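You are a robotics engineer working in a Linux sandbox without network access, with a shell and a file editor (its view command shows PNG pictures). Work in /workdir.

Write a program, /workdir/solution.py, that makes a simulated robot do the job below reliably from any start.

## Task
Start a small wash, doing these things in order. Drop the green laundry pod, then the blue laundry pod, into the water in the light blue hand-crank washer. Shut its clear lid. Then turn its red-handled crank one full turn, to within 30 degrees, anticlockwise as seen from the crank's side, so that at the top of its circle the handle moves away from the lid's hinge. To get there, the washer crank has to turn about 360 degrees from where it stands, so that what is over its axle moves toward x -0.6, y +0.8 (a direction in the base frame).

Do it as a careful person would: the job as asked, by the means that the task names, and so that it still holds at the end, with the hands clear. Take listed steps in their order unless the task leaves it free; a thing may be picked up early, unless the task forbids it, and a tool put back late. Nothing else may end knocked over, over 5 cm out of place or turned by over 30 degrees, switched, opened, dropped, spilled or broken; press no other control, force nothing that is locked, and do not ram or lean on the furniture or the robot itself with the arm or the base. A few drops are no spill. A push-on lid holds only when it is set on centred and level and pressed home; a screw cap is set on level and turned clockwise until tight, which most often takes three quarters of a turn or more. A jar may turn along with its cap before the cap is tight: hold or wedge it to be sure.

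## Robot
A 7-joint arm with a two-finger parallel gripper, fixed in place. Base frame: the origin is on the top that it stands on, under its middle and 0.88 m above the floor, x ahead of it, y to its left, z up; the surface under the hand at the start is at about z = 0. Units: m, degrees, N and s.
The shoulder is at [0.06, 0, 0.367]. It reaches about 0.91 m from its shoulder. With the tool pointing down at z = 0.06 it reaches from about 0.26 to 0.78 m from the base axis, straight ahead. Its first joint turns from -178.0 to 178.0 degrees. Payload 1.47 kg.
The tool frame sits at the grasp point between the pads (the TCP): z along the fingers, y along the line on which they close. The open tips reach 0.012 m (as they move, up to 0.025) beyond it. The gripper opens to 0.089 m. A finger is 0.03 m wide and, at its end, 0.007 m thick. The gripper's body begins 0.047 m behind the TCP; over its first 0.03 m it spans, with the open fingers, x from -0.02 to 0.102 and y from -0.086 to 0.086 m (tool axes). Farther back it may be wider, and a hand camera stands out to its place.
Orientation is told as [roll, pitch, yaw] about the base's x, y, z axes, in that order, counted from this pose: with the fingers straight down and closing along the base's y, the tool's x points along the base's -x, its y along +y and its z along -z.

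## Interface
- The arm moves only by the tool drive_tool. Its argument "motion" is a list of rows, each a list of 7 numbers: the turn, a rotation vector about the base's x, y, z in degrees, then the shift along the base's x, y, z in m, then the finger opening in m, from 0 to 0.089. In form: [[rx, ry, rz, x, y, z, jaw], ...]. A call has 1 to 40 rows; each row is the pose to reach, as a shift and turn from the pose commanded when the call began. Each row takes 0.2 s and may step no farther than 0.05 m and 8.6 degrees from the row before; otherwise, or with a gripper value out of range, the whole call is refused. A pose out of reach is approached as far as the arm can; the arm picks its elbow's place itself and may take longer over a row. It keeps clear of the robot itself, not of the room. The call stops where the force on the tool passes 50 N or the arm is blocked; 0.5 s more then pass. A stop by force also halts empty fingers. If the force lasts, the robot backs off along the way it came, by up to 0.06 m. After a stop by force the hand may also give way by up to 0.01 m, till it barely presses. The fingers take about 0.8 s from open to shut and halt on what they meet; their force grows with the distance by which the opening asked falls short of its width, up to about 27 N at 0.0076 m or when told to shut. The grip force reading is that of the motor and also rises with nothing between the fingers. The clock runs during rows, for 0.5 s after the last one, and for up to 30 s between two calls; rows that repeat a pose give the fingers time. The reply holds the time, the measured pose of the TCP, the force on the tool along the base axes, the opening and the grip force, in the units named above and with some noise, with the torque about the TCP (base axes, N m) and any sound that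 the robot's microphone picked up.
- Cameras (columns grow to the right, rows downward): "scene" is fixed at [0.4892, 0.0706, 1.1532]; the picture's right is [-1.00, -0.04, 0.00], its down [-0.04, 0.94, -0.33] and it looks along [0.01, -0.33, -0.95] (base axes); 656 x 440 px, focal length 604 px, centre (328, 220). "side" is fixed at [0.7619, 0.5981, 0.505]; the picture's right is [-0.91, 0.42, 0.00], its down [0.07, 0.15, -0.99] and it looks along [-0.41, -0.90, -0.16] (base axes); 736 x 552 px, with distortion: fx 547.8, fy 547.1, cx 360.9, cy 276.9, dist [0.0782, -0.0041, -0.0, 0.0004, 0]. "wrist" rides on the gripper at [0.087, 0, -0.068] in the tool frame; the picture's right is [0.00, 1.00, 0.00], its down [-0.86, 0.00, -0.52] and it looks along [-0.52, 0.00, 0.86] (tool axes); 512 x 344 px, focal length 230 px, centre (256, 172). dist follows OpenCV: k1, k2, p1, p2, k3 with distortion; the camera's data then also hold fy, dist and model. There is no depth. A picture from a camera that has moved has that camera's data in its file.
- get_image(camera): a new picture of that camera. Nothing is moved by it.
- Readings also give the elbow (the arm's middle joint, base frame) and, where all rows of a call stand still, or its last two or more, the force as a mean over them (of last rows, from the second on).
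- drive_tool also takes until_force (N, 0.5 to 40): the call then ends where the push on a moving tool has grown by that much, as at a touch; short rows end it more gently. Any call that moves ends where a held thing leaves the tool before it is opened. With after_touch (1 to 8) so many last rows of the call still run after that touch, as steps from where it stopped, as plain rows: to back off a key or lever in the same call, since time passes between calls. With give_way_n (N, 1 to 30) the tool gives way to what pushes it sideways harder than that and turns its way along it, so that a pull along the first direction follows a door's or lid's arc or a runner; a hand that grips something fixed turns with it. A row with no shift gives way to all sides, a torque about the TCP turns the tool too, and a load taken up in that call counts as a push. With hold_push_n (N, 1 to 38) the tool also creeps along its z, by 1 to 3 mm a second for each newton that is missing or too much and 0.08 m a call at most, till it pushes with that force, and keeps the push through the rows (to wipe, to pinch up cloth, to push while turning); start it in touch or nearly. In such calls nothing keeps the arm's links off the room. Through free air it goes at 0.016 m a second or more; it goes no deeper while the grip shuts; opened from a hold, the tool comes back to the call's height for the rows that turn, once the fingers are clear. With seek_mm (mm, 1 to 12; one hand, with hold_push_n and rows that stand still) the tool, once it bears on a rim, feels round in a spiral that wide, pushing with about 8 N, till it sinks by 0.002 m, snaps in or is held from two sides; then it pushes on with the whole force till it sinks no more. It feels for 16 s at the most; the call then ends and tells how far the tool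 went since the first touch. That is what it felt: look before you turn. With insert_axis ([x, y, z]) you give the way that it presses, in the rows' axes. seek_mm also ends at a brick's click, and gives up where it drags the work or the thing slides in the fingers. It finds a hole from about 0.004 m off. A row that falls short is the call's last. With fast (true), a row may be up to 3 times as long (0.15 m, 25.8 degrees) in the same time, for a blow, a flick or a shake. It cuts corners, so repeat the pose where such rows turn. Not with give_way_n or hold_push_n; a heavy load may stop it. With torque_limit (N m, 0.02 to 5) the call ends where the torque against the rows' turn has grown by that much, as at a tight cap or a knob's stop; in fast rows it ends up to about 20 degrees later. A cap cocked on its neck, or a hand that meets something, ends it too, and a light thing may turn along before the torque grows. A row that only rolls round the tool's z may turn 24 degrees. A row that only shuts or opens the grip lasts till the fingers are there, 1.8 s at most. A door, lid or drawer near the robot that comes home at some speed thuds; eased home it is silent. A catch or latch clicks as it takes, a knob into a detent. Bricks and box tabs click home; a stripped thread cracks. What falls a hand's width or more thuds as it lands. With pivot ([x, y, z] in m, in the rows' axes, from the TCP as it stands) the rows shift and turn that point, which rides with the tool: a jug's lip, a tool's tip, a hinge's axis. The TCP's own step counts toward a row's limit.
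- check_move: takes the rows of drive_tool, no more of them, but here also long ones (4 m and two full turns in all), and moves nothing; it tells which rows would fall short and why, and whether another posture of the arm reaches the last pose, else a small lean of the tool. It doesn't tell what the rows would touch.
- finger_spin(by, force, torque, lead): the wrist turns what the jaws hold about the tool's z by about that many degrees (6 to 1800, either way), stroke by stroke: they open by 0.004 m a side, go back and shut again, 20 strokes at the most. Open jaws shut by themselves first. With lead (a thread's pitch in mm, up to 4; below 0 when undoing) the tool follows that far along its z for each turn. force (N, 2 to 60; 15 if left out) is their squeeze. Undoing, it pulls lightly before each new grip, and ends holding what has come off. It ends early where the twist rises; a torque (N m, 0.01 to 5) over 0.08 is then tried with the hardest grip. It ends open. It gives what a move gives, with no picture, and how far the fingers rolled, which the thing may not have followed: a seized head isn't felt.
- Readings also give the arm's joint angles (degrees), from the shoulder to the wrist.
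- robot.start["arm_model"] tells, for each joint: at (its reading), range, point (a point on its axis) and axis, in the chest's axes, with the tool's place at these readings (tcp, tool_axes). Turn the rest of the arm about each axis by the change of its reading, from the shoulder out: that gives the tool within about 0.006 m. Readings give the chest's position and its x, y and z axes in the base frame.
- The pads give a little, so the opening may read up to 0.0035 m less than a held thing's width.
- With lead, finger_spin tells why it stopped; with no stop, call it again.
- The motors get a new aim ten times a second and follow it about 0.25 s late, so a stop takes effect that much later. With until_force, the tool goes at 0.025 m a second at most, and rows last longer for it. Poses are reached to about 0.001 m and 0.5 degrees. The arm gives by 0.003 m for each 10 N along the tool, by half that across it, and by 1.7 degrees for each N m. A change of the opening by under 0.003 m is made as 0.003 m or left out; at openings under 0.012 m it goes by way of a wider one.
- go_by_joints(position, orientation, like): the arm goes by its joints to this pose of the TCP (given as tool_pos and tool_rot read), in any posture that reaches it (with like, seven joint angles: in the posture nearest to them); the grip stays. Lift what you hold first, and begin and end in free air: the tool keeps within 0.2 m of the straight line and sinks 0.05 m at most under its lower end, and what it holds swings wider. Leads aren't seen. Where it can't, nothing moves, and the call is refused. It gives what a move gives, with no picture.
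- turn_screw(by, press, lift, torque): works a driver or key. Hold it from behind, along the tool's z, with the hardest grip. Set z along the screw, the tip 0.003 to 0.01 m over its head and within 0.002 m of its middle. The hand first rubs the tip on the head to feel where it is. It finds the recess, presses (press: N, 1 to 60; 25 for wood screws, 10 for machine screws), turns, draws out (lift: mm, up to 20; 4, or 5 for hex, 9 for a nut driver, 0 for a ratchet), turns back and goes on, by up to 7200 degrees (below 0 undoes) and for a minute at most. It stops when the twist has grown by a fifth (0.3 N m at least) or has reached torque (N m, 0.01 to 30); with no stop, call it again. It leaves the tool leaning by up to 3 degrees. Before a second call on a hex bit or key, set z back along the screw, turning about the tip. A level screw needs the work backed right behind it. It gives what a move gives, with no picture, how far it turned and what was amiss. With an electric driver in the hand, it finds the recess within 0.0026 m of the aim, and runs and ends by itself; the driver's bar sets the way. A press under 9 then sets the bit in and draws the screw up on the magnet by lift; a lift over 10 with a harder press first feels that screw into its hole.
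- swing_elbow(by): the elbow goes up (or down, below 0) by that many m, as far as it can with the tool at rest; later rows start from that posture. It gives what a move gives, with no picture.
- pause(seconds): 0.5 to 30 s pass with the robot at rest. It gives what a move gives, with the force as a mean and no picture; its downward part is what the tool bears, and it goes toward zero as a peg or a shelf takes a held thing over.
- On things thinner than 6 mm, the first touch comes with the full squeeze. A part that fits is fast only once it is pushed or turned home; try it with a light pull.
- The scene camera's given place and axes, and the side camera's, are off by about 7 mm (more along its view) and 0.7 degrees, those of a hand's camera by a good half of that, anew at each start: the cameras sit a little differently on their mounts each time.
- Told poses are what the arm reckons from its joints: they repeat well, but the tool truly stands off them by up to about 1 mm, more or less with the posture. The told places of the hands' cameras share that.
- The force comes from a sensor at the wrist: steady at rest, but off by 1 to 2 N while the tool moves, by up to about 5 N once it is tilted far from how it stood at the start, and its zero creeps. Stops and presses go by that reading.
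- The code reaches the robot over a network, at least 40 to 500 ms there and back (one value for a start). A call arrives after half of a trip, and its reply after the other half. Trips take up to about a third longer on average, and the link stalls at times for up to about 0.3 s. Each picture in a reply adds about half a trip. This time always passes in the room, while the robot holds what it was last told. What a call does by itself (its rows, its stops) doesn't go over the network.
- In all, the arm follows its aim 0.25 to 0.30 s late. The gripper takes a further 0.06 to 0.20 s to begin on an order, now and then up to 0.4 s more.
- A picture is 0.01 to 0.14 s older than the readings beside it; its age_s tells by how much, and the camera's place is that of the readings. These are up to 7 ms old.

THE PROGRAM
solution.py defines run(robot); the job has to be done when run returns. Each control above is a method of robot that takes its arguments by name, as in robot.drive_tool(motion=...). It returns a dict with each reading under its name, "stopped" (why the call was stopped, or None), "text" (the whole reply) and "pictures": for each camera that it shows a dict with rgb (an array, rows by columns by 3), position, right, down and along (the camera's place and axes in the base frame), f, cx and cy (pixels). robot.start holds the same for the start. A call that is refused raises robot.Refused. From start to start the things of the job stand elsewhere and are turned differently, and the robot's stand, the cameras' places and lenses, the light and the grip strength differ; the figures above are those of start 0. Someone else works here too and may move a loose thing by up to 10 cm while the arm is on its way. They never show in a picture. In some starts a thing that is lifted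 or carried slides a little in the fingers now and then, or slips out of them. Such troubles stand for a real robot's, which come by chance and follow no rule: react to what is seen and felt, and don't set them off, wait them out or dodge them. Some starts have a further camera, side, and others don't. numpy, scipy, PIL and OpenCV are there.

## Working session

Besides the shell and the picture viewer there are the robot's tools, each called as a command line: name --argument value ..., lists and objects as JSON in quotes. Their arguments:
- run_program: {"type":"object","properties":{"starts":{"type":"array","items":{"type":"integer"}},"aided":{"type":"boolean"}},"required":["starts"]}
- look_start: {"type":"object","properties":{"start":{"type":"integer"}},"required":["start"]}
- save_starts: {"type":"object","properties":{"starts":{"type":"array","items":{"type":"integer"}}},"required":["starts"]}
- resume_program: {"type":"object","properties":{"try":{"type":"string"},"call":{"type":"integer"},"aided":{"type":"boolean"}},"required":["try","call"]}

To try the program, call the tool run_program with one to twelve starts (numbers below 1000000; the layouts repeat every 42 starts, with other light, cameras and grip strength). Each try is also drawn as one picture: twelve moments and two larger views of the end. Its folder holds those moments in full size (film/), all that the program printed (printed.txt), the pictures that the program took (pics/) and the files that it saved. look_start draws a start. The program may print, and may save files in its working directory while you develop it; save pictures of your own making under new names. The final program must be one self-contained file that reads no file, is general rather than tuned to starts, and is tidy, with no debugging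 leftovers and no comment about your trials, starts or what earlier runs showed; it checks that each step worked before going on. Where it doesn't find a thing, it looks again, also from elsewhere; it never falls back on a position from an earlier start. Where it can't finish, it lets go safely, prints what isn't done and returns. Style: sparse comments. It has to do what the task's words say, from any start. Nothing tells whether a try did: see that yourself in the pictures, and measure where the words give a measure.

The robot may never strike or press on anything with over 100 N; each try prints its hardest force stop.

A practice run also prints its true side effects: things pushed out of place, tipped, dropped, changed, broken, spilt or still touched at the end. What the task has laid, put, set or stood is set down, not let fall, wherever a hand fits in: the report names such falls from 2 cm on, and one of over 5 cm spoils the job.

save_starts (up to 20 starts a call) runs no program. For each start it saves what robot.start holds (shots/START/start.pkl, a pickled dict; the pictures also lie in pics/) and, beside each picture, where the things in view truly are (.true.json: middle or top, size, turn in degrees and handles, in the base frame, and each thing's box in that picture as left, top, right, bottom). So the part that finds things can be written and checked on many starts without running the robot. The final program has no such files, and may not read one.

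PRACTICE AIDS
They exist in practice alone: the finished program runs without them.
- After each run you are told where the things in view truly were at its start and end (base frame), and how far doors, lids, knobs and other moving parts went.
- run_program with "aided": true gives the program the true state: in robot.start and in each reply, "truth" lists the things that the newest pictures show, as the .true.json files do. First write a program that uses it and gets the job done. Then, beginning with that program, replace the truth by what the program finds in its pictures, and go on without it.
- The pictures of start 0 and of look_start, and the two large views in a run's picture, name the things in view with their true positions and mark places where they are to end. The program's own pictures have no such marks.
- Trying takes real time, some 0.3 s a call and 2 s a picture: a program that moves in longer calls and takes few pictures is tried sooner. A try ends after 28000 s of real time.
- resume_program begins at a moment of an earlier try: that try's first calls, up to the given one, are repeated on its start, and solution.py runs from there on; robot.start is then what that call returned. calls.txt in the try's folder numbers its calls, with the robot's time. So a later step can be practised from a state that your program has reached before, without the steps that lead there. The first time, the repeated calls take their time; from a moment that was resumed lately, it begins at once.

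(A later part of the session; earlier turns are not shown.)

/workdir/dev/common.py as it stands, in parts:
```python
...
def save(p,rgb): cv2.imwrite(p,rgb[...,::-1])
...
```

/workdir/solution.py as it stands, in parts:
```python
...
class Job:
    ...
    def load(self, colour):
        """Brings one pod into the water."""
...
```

View /workdir/runs/070_start1113/film.png

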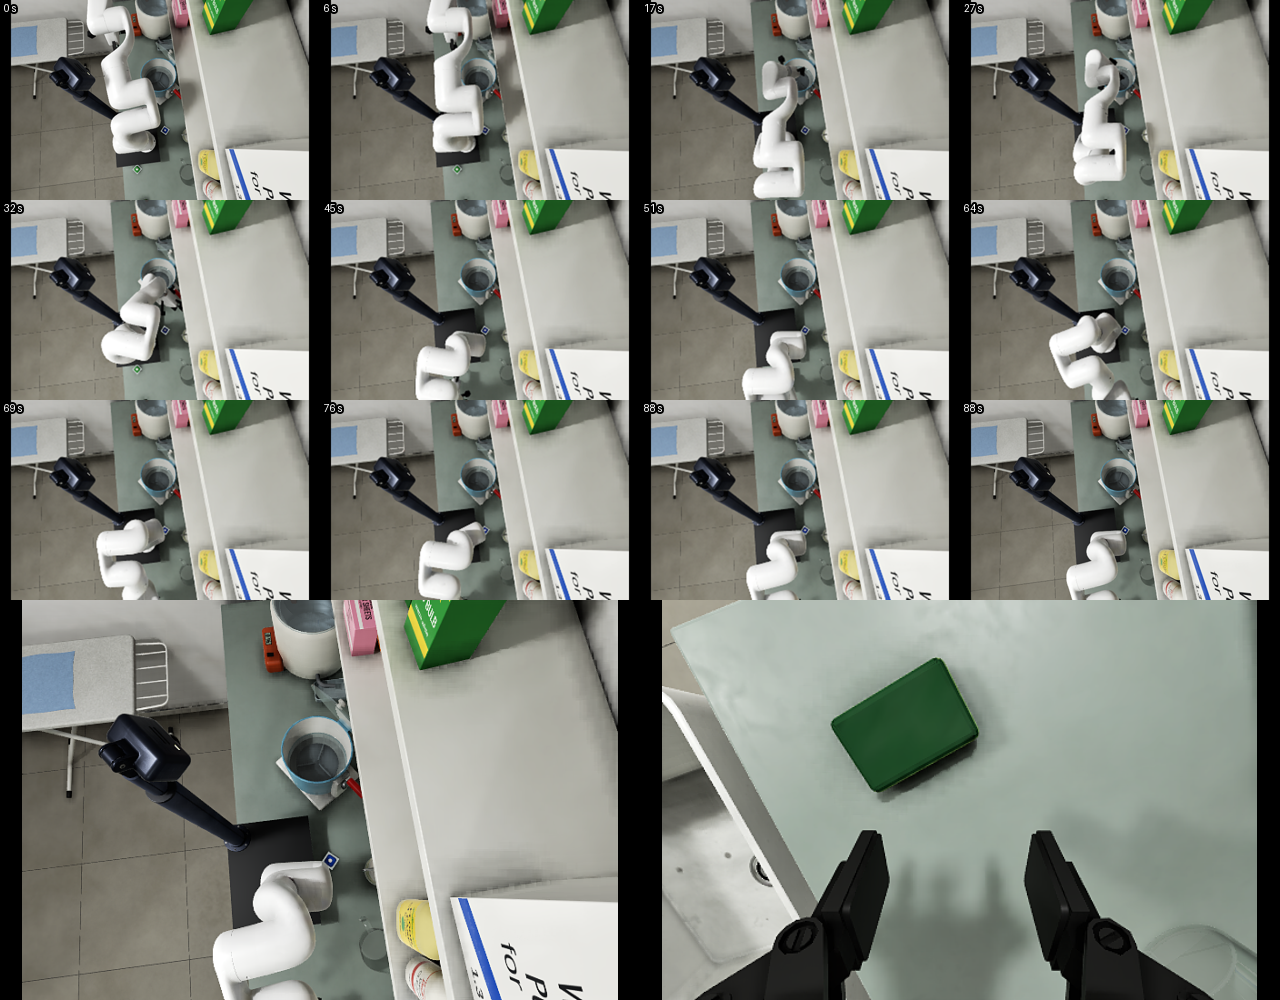

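```bash
cd /workdir; sed -n 1,480p solution.py
```

```text
"""Start a small wash: green pod, blue pod, shut the lid, one turn of the crank."""
import itertools

import cv2
import numpy as np
from scipy.optimize import least_squares
from scipy.spatial.transform import Rotation

DEG = np.pi / 180
EX, EY, EZ = np.eye(3)
TOOL_DOWN = np.diag([-1.0, 1.0, -1.0])


class Trouble(Exception):
    """A step could not be done."""


def turn(axis, angle):
    angle = np.asarray(angle, float)
    flat = Rotation.from_rotvec(angle.reshape(-1, 1) * axis).as_matrix()
    return flat.reshape(angle.shape + (3, 3))


def lean(x, y):
    return Rotation.from_rotvec(np.stack([x, y, 0 * x], -1).reshape(-1, 3)).as_matrix().reshape(x.shape + (3, 3))


def apply(rot, vec):
    return (rot @ np.asarray(vec)[..., None])[..., 0]


def unit(vec):
    return vec / np.linalg.norm(vec, axis=-1, keepdims=True)


def wrap(angle, period=2 * np.pi):
    return (angle + period / 2) % period - period / 2


def stack(*columns):
    return np.stack(np.broadcast_arrays(*columns), -1)


class Placement:
    """A frame that stands on the counter, given in the base frame."""

    def __init__(self, x, y, yaw):
        self.origin = np.array([x, y, 0.0])
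        self.yaw = yaw
        self.rot = turn(EZ, yaw)

    def to_base(self, points):
        return np.asarray(points) @ self.rot.T + self.origin

    def to_local(self, points):
        return (np.asarray(points) - self.origin) @ self.rot


# ---------------------------------------------------------------- kinematics

SHOULDER = np.array([0.06, 0.0, 0.367])
LINKS = [(SHOULDER, 0), ((0, 0, 0), -1), ((0, -0.293, 0), 1), ((0.0525, 0, 0), 1),
         ((0.0775, -0.3425, 0), 1), ((0, 0, 0), 1), ((0.076, 0.097, 0), -1)]
FLANGE_TO_TCP = 0.15
Q_LOW = np.array([-168, -75, -88, 7, -168, -88, -167]) * DEG
Q_HIGH = np.array([168, 95, 88, 150, 168, 170, 167]) * DEG
Q_SLACK = 4 * DEG
EASY_LOW = np.array([-150, -60, -45, 17, -100, -60, -156]) * DEG
EASY_HIGH = np.array([150, 65, 45, 135, 100, 150, 156]) * DEG


def from_reading(angles):
    q = np.array(angles, float)
    q[3] = 180 - q[3]
    return q * DEG


def to_reading(q):
    angles = q / DEG
    angles[3] = 180 - angles[3]
    return angles.tolist()


def chain(q):
    """Axes and origins of the seven links and the tool, for rows of joint angles."""
    n = len(q)
    rots, origins = np.empty((n, 8, 3, 3)), np.empty((n, 8, 3))
    x, y, z = (np.tile(axis, (n, 1)) for axis in (EX, EY, EZ))
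    at = np.zeros((n, 3))
    cos, sin = np.cos(q)[..., None], np.sin(q)[..., None]
    for i, (offset, twist) in enumerate(LINKS):
        at = at + offset[0] * x + offset[1] * y + offset[2] * z
        if twist:
            y, z = twist * z, -twist * y
        x, y = cos[:, i] * x + sin[:, i] * y, cos[:, i] * y - sin[:, i] * x
        rots[:, i, :, 0], rots[:, i, :, 1], rots[:, i, :, 2], origins[:, i] = x, y, z, at
    rots[:, 7], origins[:, 7] = rots[:, 6], at + FLANGE_TO_TCP * z
    return rots, origins


def tool_pose(q):
    rots, origins = chain(np.atleast_2d(q))
    return (origins[:, 7], rots[:, 7]) if np.ndim(q) == 2 else (origins[0, 7], rots[0, 7])


def solve(q, pos, rot, steps, slack):
    """Least-motion inverse kinematics, as the robot does it; gives the angles and the miss."""
    for step in range(steps + 1):
        rots, origins = chain(q)
        spin = 0.5 * np.cross(rots[:, 7], rot, axis=1).sum(2)
        shift = pos - origins[:, 7]
        if step == steps:
            break
        axes = rots[:, :7, :, 2]
        jac = np.concatenate([np.cross(axes, origins[:, 7:] - origins[:, :7]), axes], 2)
        gram = jac.transpose(0, 2, 1) @ jac + 2e-4 * np.eye(6)
        move = (jac @ np.linalg.solve(gram, np.concatenate([shift, spin], 1)[..., None]))[..., 0]
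        move *= 0.4 / np.maximum(0.4, np.abs(move).max(1, keepdims=True))
        q = np.clip(q + move, Q_LOW - slack, Q_HIGH + slack)
    askew = np.linalg.norm(rot - rots[:, 7], axis=(1, 2))
    return q, np.linalg.norm(shift, axis=1) + 0.1 * askew


def track(q, pos, rot, key=0, slack=Q_SLACK):
    """Postures along tool paths (N, K, ...), followed both ways from the pose `key`."""
    path, miss = np.empty(pos.shape[:2] + (7,)), np.empty(pos.shape[:2])
    path[:, key], miss[:, key] = solve(q, pos[:, key], rot[:, key], 14, slack)
    for k in [*range(key + 1, pos.shape[1]), *range(key - 1, -1, -1)]:
        before = path[:, k - 1 if k > key else k + 1]
        path[:, k], miss[:, k] = solve(before, pos[:, k], rot[:, k], 3, slack)
    return path, miss.max(1)


# ---------------------------------------------------------------- shapes and clearance

ARM, HAND, PAD = range(3)
WANTED_GAP = np.array([0.022, 0.012, 0.007])
TRAVEL_GAP = np.array([0.022, 0.019, 0.019])

# Link (-1 is the base, 7 the tool), two ends, radius, number of spheres.
CAPSULES = [
    (-1, (0.06, 0, 0.12), (0.06, 0, 0.24), 0.052, 3),
    (0, (0, 0, -0.07), (0, 0, 0), 0.051, 2),
    (0, (0, -0.02, 0), (0, 0.03, 0), 0.053, 2),
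    (1, (0, 0, 0.08), (0, -0.11, 0.075), 0.054, 3),
    (1, (0, -0.12, 0.03), (0, -0.19, 0), 0.051, 2),
    (2, (0, 0, -0.08), (0.035, 0, -0.03), 0.049, 2),
    (2, (0.0525, 0.031, 0), (0.0525, -0.025, 0), 0.055, 2),
    (3, (0, 0, 0.078), (0.0775, -0.085, 0.072), 0.053, 4),
    (3, (0.0775, -0.08, 0.03), (0.0775, -0.075, -0.006), 0.047, 2),
    (3, (0.0775, -0.11, 0), (0.0775, -0.17, 0), 0.044, 3),
    (4, (0, 0.003, -0.14), (0, 0.035, -0.1), 0.044, 2),
    (4, (0, 0.055, -0.065), (0, 0.06, 0), 0.043, 3),
    (5, (0, 0, -0.025), (0, 0, 0.03), 0.045, 2),
    (5, (0.038, 0, 0.012), (0.076, 0, 0), 0.049, 2),
    (5, (0.076, 0.03, 0), (0.076, 0.06, 0), 0.046, 2),
    (7, (0, 0, -0.16), (0, 0, -0.16), 0.047, 1),
    (7, (0.005, -0.048, -0.16), (0.005, -0.048, -0.16), 0.014, 1),
    (7, (0, -0.015, -0.125), (0, 0.015, -0.125), 0.04, 2),
    (7, (0, -0.026, -0.092), (0, 0.026, -0.092), 0.032, 3),
    (7, (0, -0.036, -0.066), (0, 0.036, -0.066), 0.023, 4),
    (7, (-0.044, -0.009, -0.089), (-0.044, 0.009, -0.089), 0.016, 2),
    (7, (-0.044, -0.009, -0.111), (-0.044, 0.009, -0.111), 0.016, 2),
    (7, (0.048, 0, -0.114), (0.068, 0, -0.099), 0.011, 2),
    (7, (0.093, 0, -0.078), (0.093, 0, -0.078), 0.022, 1)]
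BALLS = [(link, centre, radius) for link, a, b, radius, count in CAPSULES
         for centre in np.linspace(a, b, count)]
BALL_LINK = np.array([ball[0] for ball in BALLS])
BALL_CENTRE = np.array([ball[1] for ball in BALLS])
FINGER_RADII = [0.012, 0.014, 0.015, 0.011, 0.011, 0.01, 0.01, 0.006, 0.006, 0.006]
FINGER_KINDS = [HAND] * 3 + [PAD] * 7
LOAD_RADIUS = 0.03
RADIUS = np.array([ball[2] for ball in BALLS] + FINGER_RADII * 2 + [LOAD_RADIUS])
LINK = np.r_[BALL_LINK, [7] * (2 * len(FINGER_RADII) + 1)]
KIND = np.r_[np.where(BALL_LINK == 7, HAND, ARM), FINGER_KINDS * 2, PAD]
BULKY = (RADIUS > 0.0105)[:, None]
SELF_PAIRS = np.nonzero(((LINK[:, None] >= 5) & (LINK <= 2) & (BULKY | (LINK <= 0)))
                        | ((LINK[:, None] == 4) & (LINK <= 1))
                        | ((LINK[:, None] == 7) & (LINK >= 3) & (LINK <= 4) & BULKY))
SELF_GAP = RADIUS[SELF_PAIRS[0]] + RADIUS[SELF_PAIRS[1]] + 0.012 * (LINK[SELF_PAIRS[1]] <= 0)

# The robot's own stand, in the base frame. Boxes are two corners, posts are x, y, radius, top.
STAND_BOXES = [((-0.17, -0.131, 0.066), (0.146, 0.212, 0.101)),
               ((-0.15, 0.07, 0.79), (-0.015, 0.23, 0.88)),
               ((-0.03, -0.03, 0.1), (0.02, 0.03, 0.15))]
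STAND_POSTS = [(-0.115, 0.17, 0.031, 0.86), (0.0, 0.0, 0.105, 0.07), (0.06, 0.0, 0.064, 0.11)]

# The workplace in its own frame: x along the wall from the sink, y out from the wall.
COUNTER_LENGTH, COUNTER_DEPTH = 1.75, 0.62
SHELF_DEPTH, SHELF_TOP = 0.245, 0.59
ROOM_BOXES = [((-2, -1, -1), (3, 0, 3)),
              ((COUNTER_LENGTH, -1, -1), (3, 3, 3)),
              ((-2, -1, 0.567), (3, SHELF_DEPTH, SHELF_TOP)),
              ((-2, -1, 0.915), (3, SHELF_DEPTH, 1.3)),
              ((-2, -1, SHELF_TOP), (0.505, 0.225, 0.92)),
              ((1.025, -1, SHELF_TOP), (3, 0.225, 0.69)),
              ((1.28, -1, SHELF_TOP), (3, 0.225, 0.92)),
              ((0.75, -1, 0.535), (0.77, 0.22, 0.57)),
              ((0.75, -1, 0.41), (0.77, 0.03, 0.92)),
              ((0.75, -1, 0.885), (0.77, 0.22, 0.92)),
              ((-0.5, -1, -1), (0.0, 0.3, 0.57)),
              ((1.235, 0.11, -1), (1.345, 0.29, 0.04)),
              ((1.28, 0.19, -1), (1.4, 0.27, 0.1)),
              ((1.39, 0.35, -1), (1.56, 0.46, 0.08)),
              ((0.57, 0.13, 0.2), (0.59, 0.2, 0.238)),
              ((0.11, 0.44, -1), (0.21, 0.54, 0.035))]
ROOM_POSTS = [(0.58, 0.141, 0.051, 0.17), (0.58, 0.141, 0.02, 0.238), (0.336, 0.192, 0.064, 0.147),
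              (0.41, 0.219, 0.016, 0.14), (0.43, 0.226, 0.014, 0.14), (0.16, 0.1, 0.043, 0.225),
              (1.5, 0.25, 0.152, 0.33)]

# The washer in its own frame: x along the crank's axle, y toward the lid's hinge.
RIM_INSIDE, RIM_RADIUS, RIM_TOP, WATER_LEVEL = 0.1083, 0.115, 0.21, 0.105
HINGE = np.array([0.0, 0.12, 0.216])
LID_RADIUS, LID_FACE, LID_OPEN, KNOB_OUT = 0.116, 0.005, 75 * DEG, 0.171
AXLE_HEIGHT, CRANK_THROW = 0.15, 0.075
HANDLE_FROM, HANDLE_TO, HANDLE_RADIUS = 0.148, 0.215, 0.011
WASHER_BOXES = [((-0.125, -0.101, -1), (0.125, 0.101, 0.013)),
                ((0.095, -0.029, -1), (0.126, 0.029, 0.192)),
                ((0.12, -0.015, 0.135), (0.138, 0.015, 0.165)),
                ((-0.026, 0.108, 0.195), (0.026, 0.13, 0.224))]

POD_WIDTH, POD_DIAGONAL, POD_HEIGHT, POD_ON_EDGE = 0.033, 0.045, 0.017, 0.04


class Pod(Placement):
    """A pod as a picture shows it. On edge, its faces look along its y."""

    def __init__(self, middle, yaw, on_edge=False, likeness=0.0, whole=False):
        super().__init__(middle[0], middle[1], yaw)
        self.on_edge, self.likeness, self.whole = on_edge, likeness, whole


def finger_reach(jaw):
    """How far the finger tips reach past the TCP."""
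    return np.sqrt(0.055 ** 2 - (jaw / 2 - 0.0085) ** 2) - 0.03


def finger_balls(jaw, carrying):
    """Both fingers, then the held pod, whose sphere rests in the palm while nothing is held."""
    half, tip = jaw / 2, finger_reach(jaw)
    swing = np.arcsin((half - 0.0085) / 0.055) + 26 * DEG
    one = np.stack([stack(0, 0.035 + 0.046 * np.sin(swing), 0.046 * np.cos(swing) - 0.091),
                    stack(0, half + 0.025, tip - 0.061), stack(0, half + 0.012, tip - 0.046),
                    stack(-0.006, half + 0.008, tip - 0.031), stack(0.006, half + 0.008, tip - 0.031),
                    stack(-0.007, half + 0.005, tip - 0.017), stack(0.007, half + 0.005, tip - 0.017),
                    *(stack(x, half + 0.0035, tip - 0.0055) for x in (-0.01, 0, 0.01))], 1)
    load = stack(0, 0, np.where(carrying, tip - 0.004, -0.125))
    return np.concatenate([one, one * [1, -1, 1], load[:, None]], 1)


def robot_balls(q, jaw, carrying=False):
    rots, origins = chain(q)
    parts = [np.broadcast_to(BALL_CENTRE[BALL_LINK < 0], (len(q), (BALL_LINK < 0).sum(), 3))]
    for link in np.unique(BALL_LINK[BALL_LINK >= 0]):
        parts.append(BALL_CENTRE[BALL_LINK == link] @ rots[:, link].transpose(0, 2, 1) + origins[:, link, None])
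    fingers = finger_balls(np.broadcast_to(jaw, len(q)), carrying)
    parts.append(fingers @ rots[:, 7].transpose(0, 2, 1) + origins[:, 7, None])
    return np.concatenate(parts, 1)


def outside(*overs):
    """Signed distance from how far a point lies beyond each pair of a solid's faces."""
    deepest, square = overs[0], np.maximum(overs[0], 0) ** 2
    for over in overs[1:]:
        deepest, square = np.maximum(deepest, over), square + np.maximum(over, 0) ** 2
    return np.sqrt(square) + np.minimum(deepest, 0)


def split(points):
    return np.ascontiguousarray(np.moveaxis(points, -1, 0), np.float32)


def distance_to_solids(points, boxes=(), posts=()):
    x, y, z = xyz = split(points)
    nearest = np.full(x.shape, 9, np.float32)
    for low, high in boxes:
        np.minimum(nearest, outside(*(np.maximum(a - v, v - b) for v, a, b in zip(xyz, low, high))), nearest)
    for px, py, radius, top in posts:
        np.minimum(nearest, outside(np.sqrt((x - px) ** 2 + (y - py) ** 2) - radius, z - top), nearest)
    return nearest


def distance_to_tub(points):
    x, y, z = split(points)
    wall = outside(np.abs(np.hypot(x, y) - (RIM_RADIUS - 0.006) + 0.09 * np.maximum(RIM_TOP - z, 0)) - 0.006,
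                   z - RIM_TOP - 0.002)
    return np.minimum(wall, distance_to_solids(points, WASHER_BOXES, [(0.0, 0.0, 0.09, WATER_LEVEL + 0.01)]))


def distance_to_lid(points, lowest, highest):
    """Distance to all that the lid and its knob sweep between two angles."""
    x, y, z = split(points - HINGE)
    angle = np.clip(np.arctan2(z, -y), lowest, highest).astype(np.float32)
    cos, sin = np.cos(angle), np.sin(angle)
    out, up = z * sin - y * cos, y * sin + z * cos
    disc = outside(np.sqrt(x * x + (out - 0.12) ** 2) - LID_RADIUS, np.abs(up - 0.002) - 0.003)
    knob = outside(np.sqrt(x * x + (out - KNOB_OUT) ** 2) - 0.016, np.abs(up - 0.016) - 0.015)
    return disc, knob


def distance_to_crank(points, angle):
    x, y, z = split(points - AXLE_HEIGHT * EZ)
    cos, sin = np.float32(np.cos(angle)), np.float32(np.sin(angle))
    out, across = z * cos - y * sin, y * cos + z * sin
    arm = outside(np.abs(x - 0.14) - 0.007, np.abs(across) - 0.01, np.abs(out - CRANK_THROW / 2) - 0.047)
    handle = outside(np.sqrt(across ** 2 + (out - CRANK_THROW) ** 2) - HANDLE_RADIUS,
                     np.maximum(HANDLE_FROM - x, x - HANDLE_TO))
    return arm, handle


def handle_point(x, angle):
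    return stack(x, -CRANK_THROW * np.sin(angle), AXLE_HEIGHT + CRANK_THROW * np.cos(angle))


class World:
    """What is known of the surroundings."""

    def __init__(self):
        self.stand_margin = 0.002
        self.room = None
        self.washer = None
        self.washer_doubt = 0.025
        self.lid = (LID_OPEN - 3 * DEG, LID_OPEN + 3 * DEG)
        self.crank = 0.0
        self.pods = {}
        self.carrying = False

    def clearances(self, q, jaw, lid=None, crank=None, touching=(), wanted=WANTED_GAP):
        """Each posture's gap to each kind of thing, as a share of the gap wanted."""
        balls = robot_balls(q, jaw, self.carrying)
        pads, shares = KIND == PAD, {}

        def note(name, distance, doubt, among):
            if name in touching:
                among = among & ~pads
            shares[name] = ((distance - RADIUS) / (wanted[KIND] + doubt))[:, among].min(1)

        moving = LINK >= 1
        note('counter', balls[..., 2], 0.0, moving)
        note('stand', distance_to_solids(balls, STAND_BOXES, STAND_POSTS) - self.stand_margin, 0.0, moving)
        a, b = SELF_PAIRS
        apart = np.sqrt(sum((v[:, a] - v[:, b]) ** 2 for v in split(balls)))
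        shares['self'] = (apart - SELF_GAP).min(1) / 0.018
        if self.room is not None:
            note('room', distance_to_solids(self.room.to_local(balls), ROOM_BOXES, ROOM_POSTS), 0.014, moving)
            if self.carrying:
                shares['edge'] = (COUNTER_DEPTH + 0.055 - self.room.to_local(balls[:, -1])[:, 1]) / 0.06
        for colour, pod in self.pods.items():
            post = (float(pod.origin[0]), float(pod.origin[1]), 0.023, POD_ON_EDGE if pod.on_edge else POD_HEIGHT)
            note(colour, distance_to_solids(balls, posts=[post]), 0.0, moving)
        if self.washer is None:
            beyond = np.linalg.norm(balls[..., :2] - SHOULDER[:2], axis=-1)
            note('washer', outside(0.17 - beyond, balls[..., 2] - 0.44), 0.0, moving)
            return shares
        local, doubt = self.washer.to_local(balls), self.washer_doubt
        disc, knob = distance_to_lid(local, *(self.lid if lid is None else lid))
        arm, handle = distance_to_crank(local, self.crank if crank is None else crank)
        note('washer', np.minimum(distance_to_tub(local), arm), doubt, moving)
        note('lid', disc, doubt, moving)
        note('knob', knob, doubt, moving)
        note('handle', handle, doubt, moving)
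        return shares

    def gaps(self, q, jaw, **state):
        return np.stack(list(self.clearances(q, jaw, **state).values()), 1)

    def clearance(self, q, jaw, **state):
        return self.gaps(q, jaw, **state).min(1)

    def sight_gap(self, eyes, places):
        """How narrowly the lines from each eye to some places pass the stand, the tub and its lid."""
        lines = np.linspace(places, eyes[:, None], 24)[4:]
        gap = distance_to_solids(lines, STAND_BOXES, STAND_POSTS)
        if self.washer is not None:
            local = self.washer.to_local(lines)
            gap = np.min([gap, distance_to_tub(local), distance_to_lid(local, *self.lid)[0]], 0)
        return gap.min((0, 2))


# ---------------------------------------------------------------- planning

CAMERA_AT = np.array([0.087, 0.0, -0.068])
CAMERA_AXES = np.array([[0, 1, 0], [-0.856, 0, -0.517], [-0.517, 0, 0.856]]).T
WIDE, POD_GAP, POD_RELEASE, HANDLE_GAP, HANDLE_LOOSE = 0.089, 0.062, 0.055, 0.05, 0.036
SWEEP = np.array([1, 1, 0.8, 0.8, 0.4, 0.4, 0.2])
GOOD_CLEARANCE, LEAST_CLEARANCE = 0.7, 0.15


class Manoeuvre:
    """A family of tool paths. `paths(x)` gives positions, axes and a cost for rows of free choices."""
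    key = 0
    whole = ()
    plain = ()
    touching = ()
    jaw = WIDE
    stride = 18 * DEG

    def state(self):
        return {}

    def judge(self, world, postures):
        """Clearance of posture paths (N, K, 7)."""
        n, k = postures.shape[:2]

        def spread(values):
            return np.tile(np.broadcast_to(values, k), n)

        state = self.state()
        if 'lid' in state:
            state['lid'] = [spread(angle)[:, None] for angle in state['lid']]
        if 'crank' in state:
            state['crank'] = spread(state['crank'])[:, None]
        shares = world.clearance(postures.reshape(-1, 7), spread(self.jaw), touching=self.touching, **state)
        return shares.reshape(n, k).min(1)


class Look(Manoeuvre):
    """Points the wrist camera at a place from about a given side."""

    def __init__(self, world, target, distance, jaw, unlike=None):
        self.world, self.target, self.distance, self.jaw, self.unlike = world, target, distance, jaw, unlike
        self.shown = target[None]
        self.low = np.array([-np.pi, -45 * DEG, -45 * DEG, 0.8 * distance, 0.0])
        self.high = np.array([np.pi, 45 * DEG, 45 * DEG, 1.4 * distance, 18 * DEG])

    def paths(self, x):
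        yaw, lean_x, lean_y, distance, raised = x.T
        sight = lean(lean_x, lean_y) @ turn(EZ, yaw) @ np.diag([1.0, -1.0, -1.0])
        rot = sight @ turn(EX, -raised) @ CAMERA_AXES.T
        eye = self.target - sight[:, :, 2] * distance[:, None]
        cost = 0.6 * (lean_x ** 2 + lean_y ** 2) + 0.6 * np.abs(distance / self.distance - 1)
        cost += 0.5 * np.abs(raised - 12 * DEG) + 30 * np.maximum(0.03 - self.world.sight_gap(eye, self.shown), 0)
        if self.unlike is not None:
            cost += 0.6 * np.maximum(rot[:, :, 1] @ self.unlike[:, 1] + 0.3, 0)
        return (eye - rot @ CAMERA_AT)[:, None], rot[:, None], cost

    def judge(self, world, postures):
        return super().judge(world, postures) / 1.3


class LookAtWasher(Look):
    """Looks at the rim so that neither the fingers nor the tub hide the handle."""

    def __init__(self, world, jaw, unlike):
        super().__init__(world, world.washer.to_base([0.06, 0.0, 0.18]), 0.3, jaw, unlike)
        self.shown = world.washer.to_base(handle_point(np.array([0.17, HANDLE_TO]), world.crank))

    def paths(self, x):
        pos, rot, cost = super().paths(x)
        seen = (self.shown - pos - rot @ CAMERA_AT) @ (rot[:, 0] @ CAMERA_AXES)
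        return pos, rot, cost + 2.5 * np.clip(seen[..., 1] / seen[..., 2] - 0.05, 0, 0.3).max(1)


class Pick(Manoeuvre):
    """Comes in along the fingers and ends round a pod, pads at two of its sides or corners."""
    back = np.array([0.085, 0.055, 0.025, 0.012, 0.0, 0.0])
    key = 4
    whole = (0,)
    plain = (5,)

    def __init__(self, colour, pod, by_corners):
        self.pod, self.by_corners, self.touching = pod, by_corners, (colour, 'counter')
        self.width, skew = (POD_DIAGONAL, 7) if by_corners else (POD_WIDTH, 18)
        self.sides = 2 if pod.on_edge else 4
        self.jaw = np.array([POD_GAP] * 5 + [self.width])
        self.low = np.array([0, -skew * DEG, -10 * DEG, -65 * DEG, -0.4, -0.008])
        self.high = np.array([self.sides, skew * DEG, 10 * DEG, 65 * DEG, 0.6, 0.008])

    def paths(self, x):
        side, skew, roll, pitch, rise, off_centre = x.T
        yaw = self.pod.yaw + (np.floor(side) * 360 / self.sides + self.by_corners * 45) * DEG + skew
        rot = turn(EZ, yaw) @ turn(EX, roll) @ turn(EY, pitch) @ TOOL_DOWN
        dip = -rot[:, 2]
        lowest = [finger_reach(jaw) * dip[:, 2] + 0.015 * np.abs(dip[:, 0]) + (jaw / 2 + 0.007) * np.abs(dip[:, 1])
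                  for jaw in (POD_GAP, self.width)]
        bite = stack(0.011 * np.clip(dip[:, 0] / 0.6, -1, 1) + off_centre, 0, finger_reach(self.width) - 0.006)
        pos = self.pod.origin - apply(rot, bite)
        pos[:, 2] = np.maximum(*lowest) + 0.003
        away = unit(np.maximum(rise, 0)[:, None] * EZ - rot[:, :, 2])
        cost = 0.45 * pitch ** 2 + 6 * roll ** 2 + 2.5 * skew ** 2 + 0.2 * np.maximum(rise, 0)
```

```bash
cd /workdir; python3 - <<'E'
from PIL import Image, ImageDraw
import glob, json
fs=sorted(glob.glob('runs/070_start1113/pics/*_wrist.png'))[3:]
W,H=512,344
im=Image.new('RGB',(W*3,H*3))
for i,f in enumerate(fs):
    p=Image.open(f); d=ImageDraw.Draw(p); j=json.load(open(f.replace('.png','.json')))
    d.text((4,4),f[-13:]+' '+str([round(v,2) for v in j['position']]),fill=(255,0,0))
    im.paste(p,((i%3)*W,(i//3)*H))
im.save('dev/v1113.png')
E
sed -n 480,875p solution.py
```

```text
        cost = 0.45 * pitch ** 2 + 6 * roll ** 2 + 2.5 * skew ** 2 + 0.2 * np.maximum(rise, 0)
        cost += 30 * np.abs(off_centre) + 0.9 * self.by_corners
        return pos[:, None] + away[:, None] * self.back[:, None], np.repeat(rot[:, None], len(self.back), 1), cost


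class Drop(Manoeuvre):
    """Lowers a held pod into the tub's mouth, beside what floats there."""
    back = np.array([0.1, 0.065, 0.03, 0.0])
    key = 3
    jaw = POD_RELEASE + 0.005
    low = np.array([-np.pi, -50 * DEG, -50 * DEG, -0.035, -0.045, 0.165])
    high = np.array([np.pi, 50 * DEG, 50 * DEG, 0.035, 0.02, 0.23])

    def __init__(self, washer, floating):
        self.washer, self.floating = washer, floating

    def paths(self, x):
        yaw, lean_x, lean_y = x.T[:3]
        rot = lean(lean_x, lean_y) @ turn(EZ, yaw) @ TOOL_DOWN
        pos = self.washer.to_base(x[:, 3:]) - 0.017 * rot[:, :, 2]
        away = unit(EZ - rot[:, :, 2])
        cost = 0.3 * (lean_x ** 2 + lean_y ** 2) + 4 * (x[:, 5] - self.low[5]) + 50 * (x[:, 3] ** 2 + x[:, 4] ** 2)
        cost += 3 * np.maximum(np.abs(rot[:, 2, 1]) - 0.4, 0)
        for place in self.floating:
            cost += 15 * np.maximum(0.045 - np.linalg.norm(x[:, 3:5] - place[:2], axis=1), 0)
        return pos[:, None] + away[:, None] * self.back[:, None], np.repeat(rot[:, None], len(self.back), 1), cost

    def judge(self, world, postures):
        return super().judge(world, postures) / 1.4


class PushLid(Manoeuvre):
    """Follows the lid's outer face with the shut finger tips from one angle down to another."""
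    jaw = 0.0
    touching = ('lid',)
    low = np.array([-np.pi, -100 * DEG, -100 * DEG, -np.pi, 0.03, 0.0])
    high = np.array([np.pi, 100 * DEG, 100 * DEG, np.pi, 0.09, 1.0])

    def __init__(self, washer, start, end):
        self.washer = washer
        arc = np.linspace(start, end, 2 + int((start - end) / (9 * DEG)))
        self.angles = np.r_[start, start, arc]
        self.above = np.r_[0.05, 0.025, 0 * arc]
        self.key = 2
        self.pressing = end == 0
        if self.pressing:
            self.touching = ('lid', 'washer')

    def state(self):
        return {'lid': (0.0, self.angles)}

    def paths(self, x):
        yaw, lean_x, lean_y, bearing, off_centre, follow = x.T
        side, out = off_centre * np.sin(bearing), 0.12 + off_centre * np.cos(bearing)
        face = turn(EX, -self.angles)
        along = turn(EX, follow[:, None] * (self.angles[-1] - self.angles))
        rot = along @ (lean(lean_x, lean_y) @ turn(EZ, yaw) @ TOOL_DOWN)[:, None]
        facing = np.einsum('ki,nkij->nkj', face[:, :, 2], rot)
        proud = LID_FACE + self.above + 0.015 * np.abs(facing[..., 0]) + 0.007 * np.abs(facing[..., 1])
        tip = HINGE + apply(face, stack(side[:, None], -out[:, None], proud))
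        pos = tip - finger_reach(0.0) * rot[..., 2]
        cost = (4 if self.pressing else 1.5) * np.maximum(0.19 - out, 0) + 20 * np.maximum(0.1 - out, 0) + 0.05 * follow
        cost += 3 * np.maximum(facing[..., 2].max(1), 0) + (0.5 if self.pressing else 0.15) * (1 + facing[:, -1, 2])
        return self.washer.to_base(pos), self.washer.rot @ rot, cost


class TipLid(Manoeuvre):
    """Draws the open lid forward with the side of the shut fingers laid over its edge."""
    jaw = 0.0
    key = 2
    touching = ('lid',)
    low = np.array([-np.pi, -100 * DEG, -100 * DEG, -95 * DEG, 0.0])
    high = np.array([np.pi, 100 * DEG, 100 * DEG, 95 * DEG, 1.0])

    def __init__(self, washer, start, end):
        self.washer = washer
        self.angles = np.r_[start, start, np.linspace(start, end, 3)]

    def state(self):
        return {'lid': (0.0, self.angles)}

    def paths(self, x):
        yaw, lean_x, lean_y, bearing, follow = x.T[..., None]
        face = turn(EX, -self.angles)
        rot = turn(EX, follow * (self.angles[0] - self.angles)) @ lean(lean_x, lean_y) @ turn(EZ, yaw) @ TOOL_DOWN
        outward = apply(face, stack(np.sin(bearing), -np.cos(bearing), 0))
        push = unit(np.cross(rot[..., 2], np.cross(face[..., 2], outward)))
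        shutting = -(push * face[..., 2]).sum(2)
        push, shutting = push * np.sign(shutting)[..., None], np.abs(shutting)
        facing = np.abs(np.einsum('nki,nkij->nkj', push, rot))
        aside = 0.015 * facing[..., 0] + 0.008 * facing[..., 1] + [0.03, 0.014, 0, 0, 0]
        back = finger_reach(0.0) - 0.015 + np.array([0.045, 0, 0, 0, 0])
        edge = HINGE + apply(face, [0, -0.12, LID_FACE]) + LID_RADIUS * outward
        pos = edge - aside[..., None] * push - back[:, None] * rot[..., 2]
        cost = 0.1 * bearing[:, 0] ** 2 + 0.05 * follow[:, 0] + 8 * np.maximum(0.75 - shutting, 0).max(1)
        cost += 8 * np.maximum((push * outward).sum(2), 0).max(1)
        return self.washer.to_base(pos), self.washer.rot @ rot, cost


class TurnCrank(Manoeuvre):
    """Turns the crank in strokes. The handle does not spin, so the hand rolls with it and rolls back between grips."""
    back = np.array([0.075, 0.045, 0.02])
    key = 3
    whole = (0,)
    touching = ('handle',)
    low = np.array([0, -50 * DEG, 0.172, -0.002, -40 * DEG, -40 * DEG, -110 * DEG, -40 * DEG, -40 * DEG])
    high = np.array([2, 90 * DEG, 0.21, 0.016, 40 * DEG, 40 * DEG, 110 * DEG, 40 * DEG, 40 * DEG])
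    plain = (4, 5, 7, 8)
    stride = 45 * DEG

    def __init__(self, washer, start, end, stroke=30 * DEG):
        self.washer, self.start, self.end = washer, start, end
        marks = np.linspace(start, end, 1 + max(int(np.ceil(abs(end - start) / stroke - 0.2)), 1))
        angles = np.linspace(marks[:-1], marks[1:], 3).T
        self.angles = np.pad(angles.ravel(), 3, 'edge')
        self.middles = np.pad(np.repeat(angles[:, 1], 3), 3, 'edge')
        self.from_middle = self.middles - (start + end) / 2
        self.backs = np.r_[self.back, np.zeros(angles.size), self.back[::-1]]
        self.jaw = np.where(self.backs > 0, HANDLE_GAP, HANDLE_LOOSE)

    def state(self):
        return {'crank': self.angles}

    def wave(self, middle, odd, even):
        return middle + odd * np.sin(self.from_middle) + even * (1 - np.cos(self.from_middle))

    def rolls(self, roll, odd, even):
        """The hand's roll round the axle in the middle of each stroke, and its cost."""
        return self.wave(roll, odd, even), 0.08 * roll ** 2 + 0.15 * np.hypot(odd, even)

    def paths(self, x):
        flip, tilt, grip_x, depth, tilt_odd, tilt_even, *rolling = x.T[..., None]
        roll, cost = self.rolls(*rolling)
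        rot = (turn(EX, roll + self.angles - self.middles) @ turn(EY, self.wave(tilt, tilt_odd, tilt_even))
               @ turn(EZ, np.pi * np.floor(flip)) @ TOOL_DOWN)
        pos = handle_point(grip_x, self.angles) - rot[..., 2] * (depth + self.backs)[..., None]
        cost += 0.05 * tilt ** 2 + 0.3 * np.hypot(tilt_odd, tilt_even)
        cost += 6 * np.abs(grip_x - 0.19) + 12 * np.abs(depth - 0.007)
        return self.washer.to_base(pos), self.washer.rot @ rot, cost[:, 0]


class GuideCrank(TurnCrank):
    """Leads the handle between loose fingers that face the way it goes, so that nothing drags at the washer."""
    whole = (0, 6)
    low = np.r_[TurnCrank.low[:6], 0, -30 * DEG, -30 * DEG]
    high = np.r_[TurnCrank.high[:3], 0.012, TurnCrank.high[4:6], 2, 30 * DEG, 30 * DEG]
    plain = (4, 5)

    def rolls(self, side, first_slant, last_slant):
        half_turns = np.floor((self.start + self.end) / 2 / np.pi) + np.floor(side)
        share = 0.5 + 0.5 * self.from_middle / (self.from_middle[-1] or 1)
        slant = first_slant + (last_slant - first_slant) * share
        return self.middles - np.pi * half_turns + slant, 0.2 * (first_slant ** 2 + last_slant ** 2)


class DrawWasher(TurnCrank):
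    """Takes the handle and pulls along the crank's axle."""

    def __init__(self, washer, crank, pull):
        super().__init__(washer, crank, crank)
        self.shifts = np.interp(np.arange(len(self.angles)), [3, 5], [0, pull])[:, None] * washer.rot[:, 0]

    def paths(self, x):
        pos, rot, cost = super().paths(x)
        return pos + self.shifts, rot, cost


class PushCrank(Manoeuvre):
    """Pushes the handle on with the shut finger tips, where the hand cannot reach round it."""
    back = np.array([0.06, 0.035, 0.012])
    key = 3
    jaw = 0.0
    touching = ('handle',)
    low = np.array([-np.pi, -80 * DEG, -80 * DEG, 0.17, -25 * DEG, -25 * DEG] + [-30 * DEG] * 3)
    high = np.array([np.pi, 80 * DEG, 80 * DEG, 0.207, 25 * DEG, 25 * DEG] + [30 * DEG] * 3)
    plain = (6, 7, 8)

    def __init__(self, washer, start, end):
        self.washer, self.start, self.end = washer, start, end
        arc = np.linspace(0, 1, 2 + int((end - start) / (11 * DEG)))
        self.shares = np.pad(arc, 3, 'edge')
        self.angles = start + (end - start) * self.shares
        self.backs = np.r_[self.back, 0 * arc, self.back[::-1]]

    def state(self):
        return {'crank': self.angles}

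    def paths(self, x):
        yaw, lean_x, lean_y, touch_x, slant_a, slant_b, *changes = x.T[..., None]
        yaw, lean_x, lean_y = (first + change * self.shares for first, change in zip((yaw, lean_x, lean_y), changes))
        rot = lean(lean_x, lean_y) @ turn(EZ, yaw) @ TOOL_DOWN
        slant = slant_a + (slant_b - slant_a) * self.shares
        push = stack(0, -np.cos(self.angles + slant), -np.sin(self.angles + slant))
        facing = np.einsum('nki,nkij->nkj', push, rot)
        corner = np.clip(facing * [4, 4, 0], -1, 1) * [0.014, 0.007, 0] + finger_reach(0.0) * EZ
        pos = handle_point(touch_x, self.angles) - HANDLE_RADIUS * push - apply(rot, corner)
        pos -= self.backs[:, None] * unit(0.5 * push + rot[..., 2])
        cost = 0.5 * (slant ** 2).max(1) + 6 * np.abs(touch_x[:, 0] - 0.19)
        cost += 5 * np.maximum(0.1 - facing[..., 2], 0).max(1)
        return self.washer.to_base(pos), self.washer.rot @ rot, cost


class Plan:
    """One path of a manoeuvre, with the postures that the arm will take."""

    def __init__(self, move, choice, postures, clearance, score=0.0):
        self.move, self.choice, self.postures, self.clearance, self.score = move, choice, postures, clearance, score
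        self.pos, self.rot, _ = (part[0] for part in move.paths(choice[None]))


def best_first(plans):
    return sorted(plans, key=lambda plan: -plan.score)


def joint_line(a, b):
    return np.linspace(a, b, 2 + int(np.linalg.norm((b - a) * SWEEP) / (2 * DEG)))


class Tree:
    """Postures that can be reached from a root without touching anything."""

    def __init__(self, root):
        self.nodes, self.parents, self.fresh = root[None], [None], 0

    def nearest(self, targets):
        apart = np.linalg.norm((targets[:, None] - self.nodes) * SWEEP, axis=2)
        return apart.argmin(1), apart.min(1)

    def grow(self, targets, free):
        parents, apart = self.nearest(targets)
        steps = (targets - self.nodes[parents]) * np.minimum(1, 20 * DEG / (apart + 1e-9))[:, None]
        lines = self.nodes[parents, None] + steps[:, None] * np.linspace(0.125, 1, 8)[:, None]
        reached = free(lines.reshape(-1, 7)).reshape(-1, 8).cumprod(1).sum(1)
        grown = reached > 1
        self.fresh = len(self.nodes) - 1
        self.nodes = np.r_[self.nodes, lines[grown, reached[grown] - 1]]
        self.parents += parents[grown].tolist()

    def pairs(self, other):
        """The two newest nodes that are nearest to another tree, each with its partner there."""
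        partners, apart = other.nearest(self.nodes[self.fresh:])
        return [(self.fresh + i, partners[i]) for i in np.argsort(apart)[:2]]

    def branch(self, node):
        way = []
        while node is not None:
            way.append(self.nodes[node])
            node = self.parents[node]
        return way


class Planner:
    def __init__(self, world):
        self.world = world
        self.rng = np.random.default_rng(0)
        self.barred = []
        samples = self.rng.uniform(Q_LOW, Q_HIGH, (60000, 7))
        samples[:, 2] *= self.rng.uniform(0.2, 1, len(samples))
        pos, rot = tool_pose(samples)
        useful = (pos[:, 2] > -0.05) & (pos[:, 2] < 0.7) & (rot[:, 2, 2] < 0.4)
        self.seeds = samples[useful]
        self.seed_marks = self.marks(pos[useful], rot[useful])

    @staticmethod
    def marks(pos, rot):
        return np.c_[pos * 4, rot[:, :, 2], 0.6 * rot[:, :, 0]].astype(np.float32)

    def seeds_for(self, pos, rot):
        apart = (self.seed_marks ** 2).sum(1) - 2 * self.marks(pos, rot) @ self.seed_marks.T
        nearest = np.argpartition(apart, 4, axis=1)[:, :4]
        return self.seeds[nearest[np.arange(len(pos)), self.rng.integers(0, 4, len(pos))]]

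    def rate(self, move, choices, q, now):
        """Follows each choice from its seed posture; gives postures, clearances and scores."""
        pos, rot, cost = move.paths(choices)
        if q is None:
            q = self.seeds_for(pos[:, move.key], rot[:, move.key])
        postures, miss = track(q, pos, rot, move.key, slack=0.0)
        clearance = -10 - 100 * miss
        near = miss < 0.03
        if near.any():
            clearance[near] = move.judge(self.world, postures[near])
        clearance = np.where(miss > 0.0008, np.minimum(clearance, 0) - 100 * miss, clearance)
        strain = np.maximum(np.maximum(EASY_LOW - postures, postures - EASY_HIGH), 0).max(1).sum(1)
        stride = np.abs(np.diff(postures, axis=1)).max((1, 2), initial=0)
        cost = cost + 0.9 * strain + np.maximum(stride - move.stride, 0)
        cost += 0.03 * np.abs(postures[:, 0] - now) @ [1, 1, 1, 1, 0.7, 0.7, 0.4]
        cost += 1.5 * np.maximum(0.8 - clearance, 0) + 4 * np.maximum(0.25 - clearance, 0)
        return postures, clearance, np.minimum(clearance, 1.3) - cost

    def search(self, move, now, effort=1):
        """Evolves choices and postures; gives the best few plans that differ in posture."""
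        span, count, kept = move.high - move.low, 500 * effort, 40
        choices = self.rng.uniform(move.low, move.high, (count, len(span)))
        choices[:count * 2 // 3, list(move.plain)] = 0
        postures, clearance, score = self.rate(move, choices, None, now)
        for generation in range(8 + 6 * effort):
            best = self.varied(postures[:, move.key], score, kept)
            choices, postures, clearance, score = choices[best], postures[best], clearance[best], score[best]
            if generation >= 5 and clearance[0] > 1.2:
                break
            parents = (self.rng.uniform(0, 1, 160 * effort) ** 2 * len(best)).astype(int)
            size = 10 ** self.rng.uniform(-1.9, -0.7, (len(parents), 1))
            change = self.rng.normal(size=(len(parents), len(span))) * span * size
            change *= self.rng.uniform(size=change.shape) < 0.6
            change[:, list(move.whole)] = 0
            young = np.clip(choices[parents] + change, move.low, move.high)
            q = postures[parents, move.key] + self.rng.normal(size=(len(parents), 7)) * 2.5 * size
            rated = self.rate(move, young, np.clip(q, Q_LOW, Q_HIGH), now)
            choices, postures, clearance, score = (
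                np.concatenate(pair) for pair in zip((choices, postures, clearance, score), (young, *rated)))
        best = self.varied(postures[:, move.key], score, 5, per_group=1)
        return [Plan(move, choices[i], postures[i], clearance[i], score[i]) for i in best]

    def search_hard(self, move, now):
        plans = self.search(move, now)
        for effort, enough in ((2, GOOD_CLEARANCE), (3, GOOD_CLEARANCE), (4, 0.55), (4, 0.4)):
            if plans[0].clearance < enough:
                plans = best_first(plans + self.search(move, now, effort))
        return plans

    def from_here(self, move, choice, now):
        """The same choice for a manoeuvre, followed from the posture that the arm is in."""
        pos, rot, _ = move.paths(choice[None])
        postures, miss = track(now[None], pos, rot)
        return Plan(move, choice, postures[0], move.judge(self.world, postures)[0] if miss[0] < 0.002 else -10)

    @staticmethod
    def varied(q, score, count, per_group=5):
        chosen = []
        for i in np.argsort(-score):
            if (np.abs(q[chosen] - q[i]).max(1, initial=0) < 35 * DEG).sum() < per_group:
                chosen.append(i)
                if len(chosen) == count:
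                    break
        return chosen

    def way_out(self, q, jaw):
        """A short straight move of the tool that gains room from everything near."""
        pos, rot = tool_pose(q)
        shift = self.rng.normal(size=(400, 1, 3)) * self.rng.uniform(0.01, 0.05, (400, 1, 1))
        spin = self.rng.normal(size=(400, 1, 3)) * self.rng.uniform(0, 8 * DEG, (400, 1, 1))
        share = np.linspace(0, 1, 7)[:, None]
        pos, rot = pos + shift * share, Rotation.from_rotvec((spin * share).reshape(-1, 3)).as_matrix() @ rot
        rot = rot.reshape(400, 7, 3, 3)
        postures, miss = track(np.tile(q, (400, 1)), pos, rot)
        gaps = np.minimum(self.world.gaps(postures.reshape(-1, 7), jaw), 1.4).reshape(400, 7, -1)
        loss = np.maximum(gaps[:, :1] - gaps, 0).max(1).sum(1)
        score = gaps[:, 1:].mean(1).sum(1) - 3 * loss - 300 * miss - np.abs(postures[:, -1] - q).max(1)
        best = np.argmax(score)
        return pos[best], rot[best]

    def transit(self, start, goal, jaw):
        """Waypoints in joint space from one posture to another, or None."""
        ends = self.world.gaps(np.array([start, goal]), jaw, wanted=TRAVEL_GAP)
        trees = [Tree(start), Tree(goal)]
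        for wanted, rounds in ((1.6, 24), (1.15, 60), (0.8, 120), (0.5, 200)):
            def free(q):
                from_ends = np.linalg.norm((q[:, None] - [start, goal]) * SWEEP, axis=2)[..., None]
                needed = np.minimum(wanted, (ends - 0.08 + 2.5 * np.maximum(from_ends - 0.08, 0)).min(1))
                allowed = (self.world.gaps(q, jaw, wanted=TRAVEL_GAP) >= needed).all(1)
                for posture in self.barred:
                    berth = np.minimum(0.15, from_ends.min(1)[:, 0] - 0.05)
                    allowed &= np.linalg.norm((q - posture) * SWEEP, axis=1) > berth
                return allowed

            if free(joint_line(start, goal)).all():
                return [start, goal]
            for attempt in range(rounds):
                one, other = trees[::-1] if attempt % 2 else trees
                sources = np.r_[one.nodes[self.rng.integers(0, len(one.nodes), 12)], one.nodes[-4:],
                                other.nodes[self.rng.integers(0, len(other.nodes), 8)]]
                spread = 10 ** self.rng.uniform(-1.1, -0.1, (len(sources), 1)) / np.sqrt(SWEEP)
                one.grow(np.clip(sources + self.rng.normal(size=sources.shape) * spread, Q_LOW, Q_HIGH), free)
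                for near, far in one.pairs(other):
                    if free(joint_line(one.nodes[near], other.nodes[far])).all():
                        way = one.branch(near)[::-1] + other.branch(far)
                        return self.shorten(way[::-1] if attempt % 2 else way, free)
        return None

    def shorten(self, way, free):
        for _ in range(3):
            if len(way) == 2:
                break
            dense = np.concatenate([np.linspace(a, b, 5)[:-1] for a, b in zip(way, way[1:])] + [way[-1:]])
            way, at = [dense[0]], 0
            while at < len(dense) - 1:
                reach = range(len(dense) - 1, at + 1, -max(1, (len(dense) - at) // 14))
                at = next((k for k in reach if free(joint_line(dense[at], dense[k])).all()), at + 1)
                way.append(dense[at])
        return way


# ---------------------------------------------------------------- pictures

def ramp(value, low, high):
```

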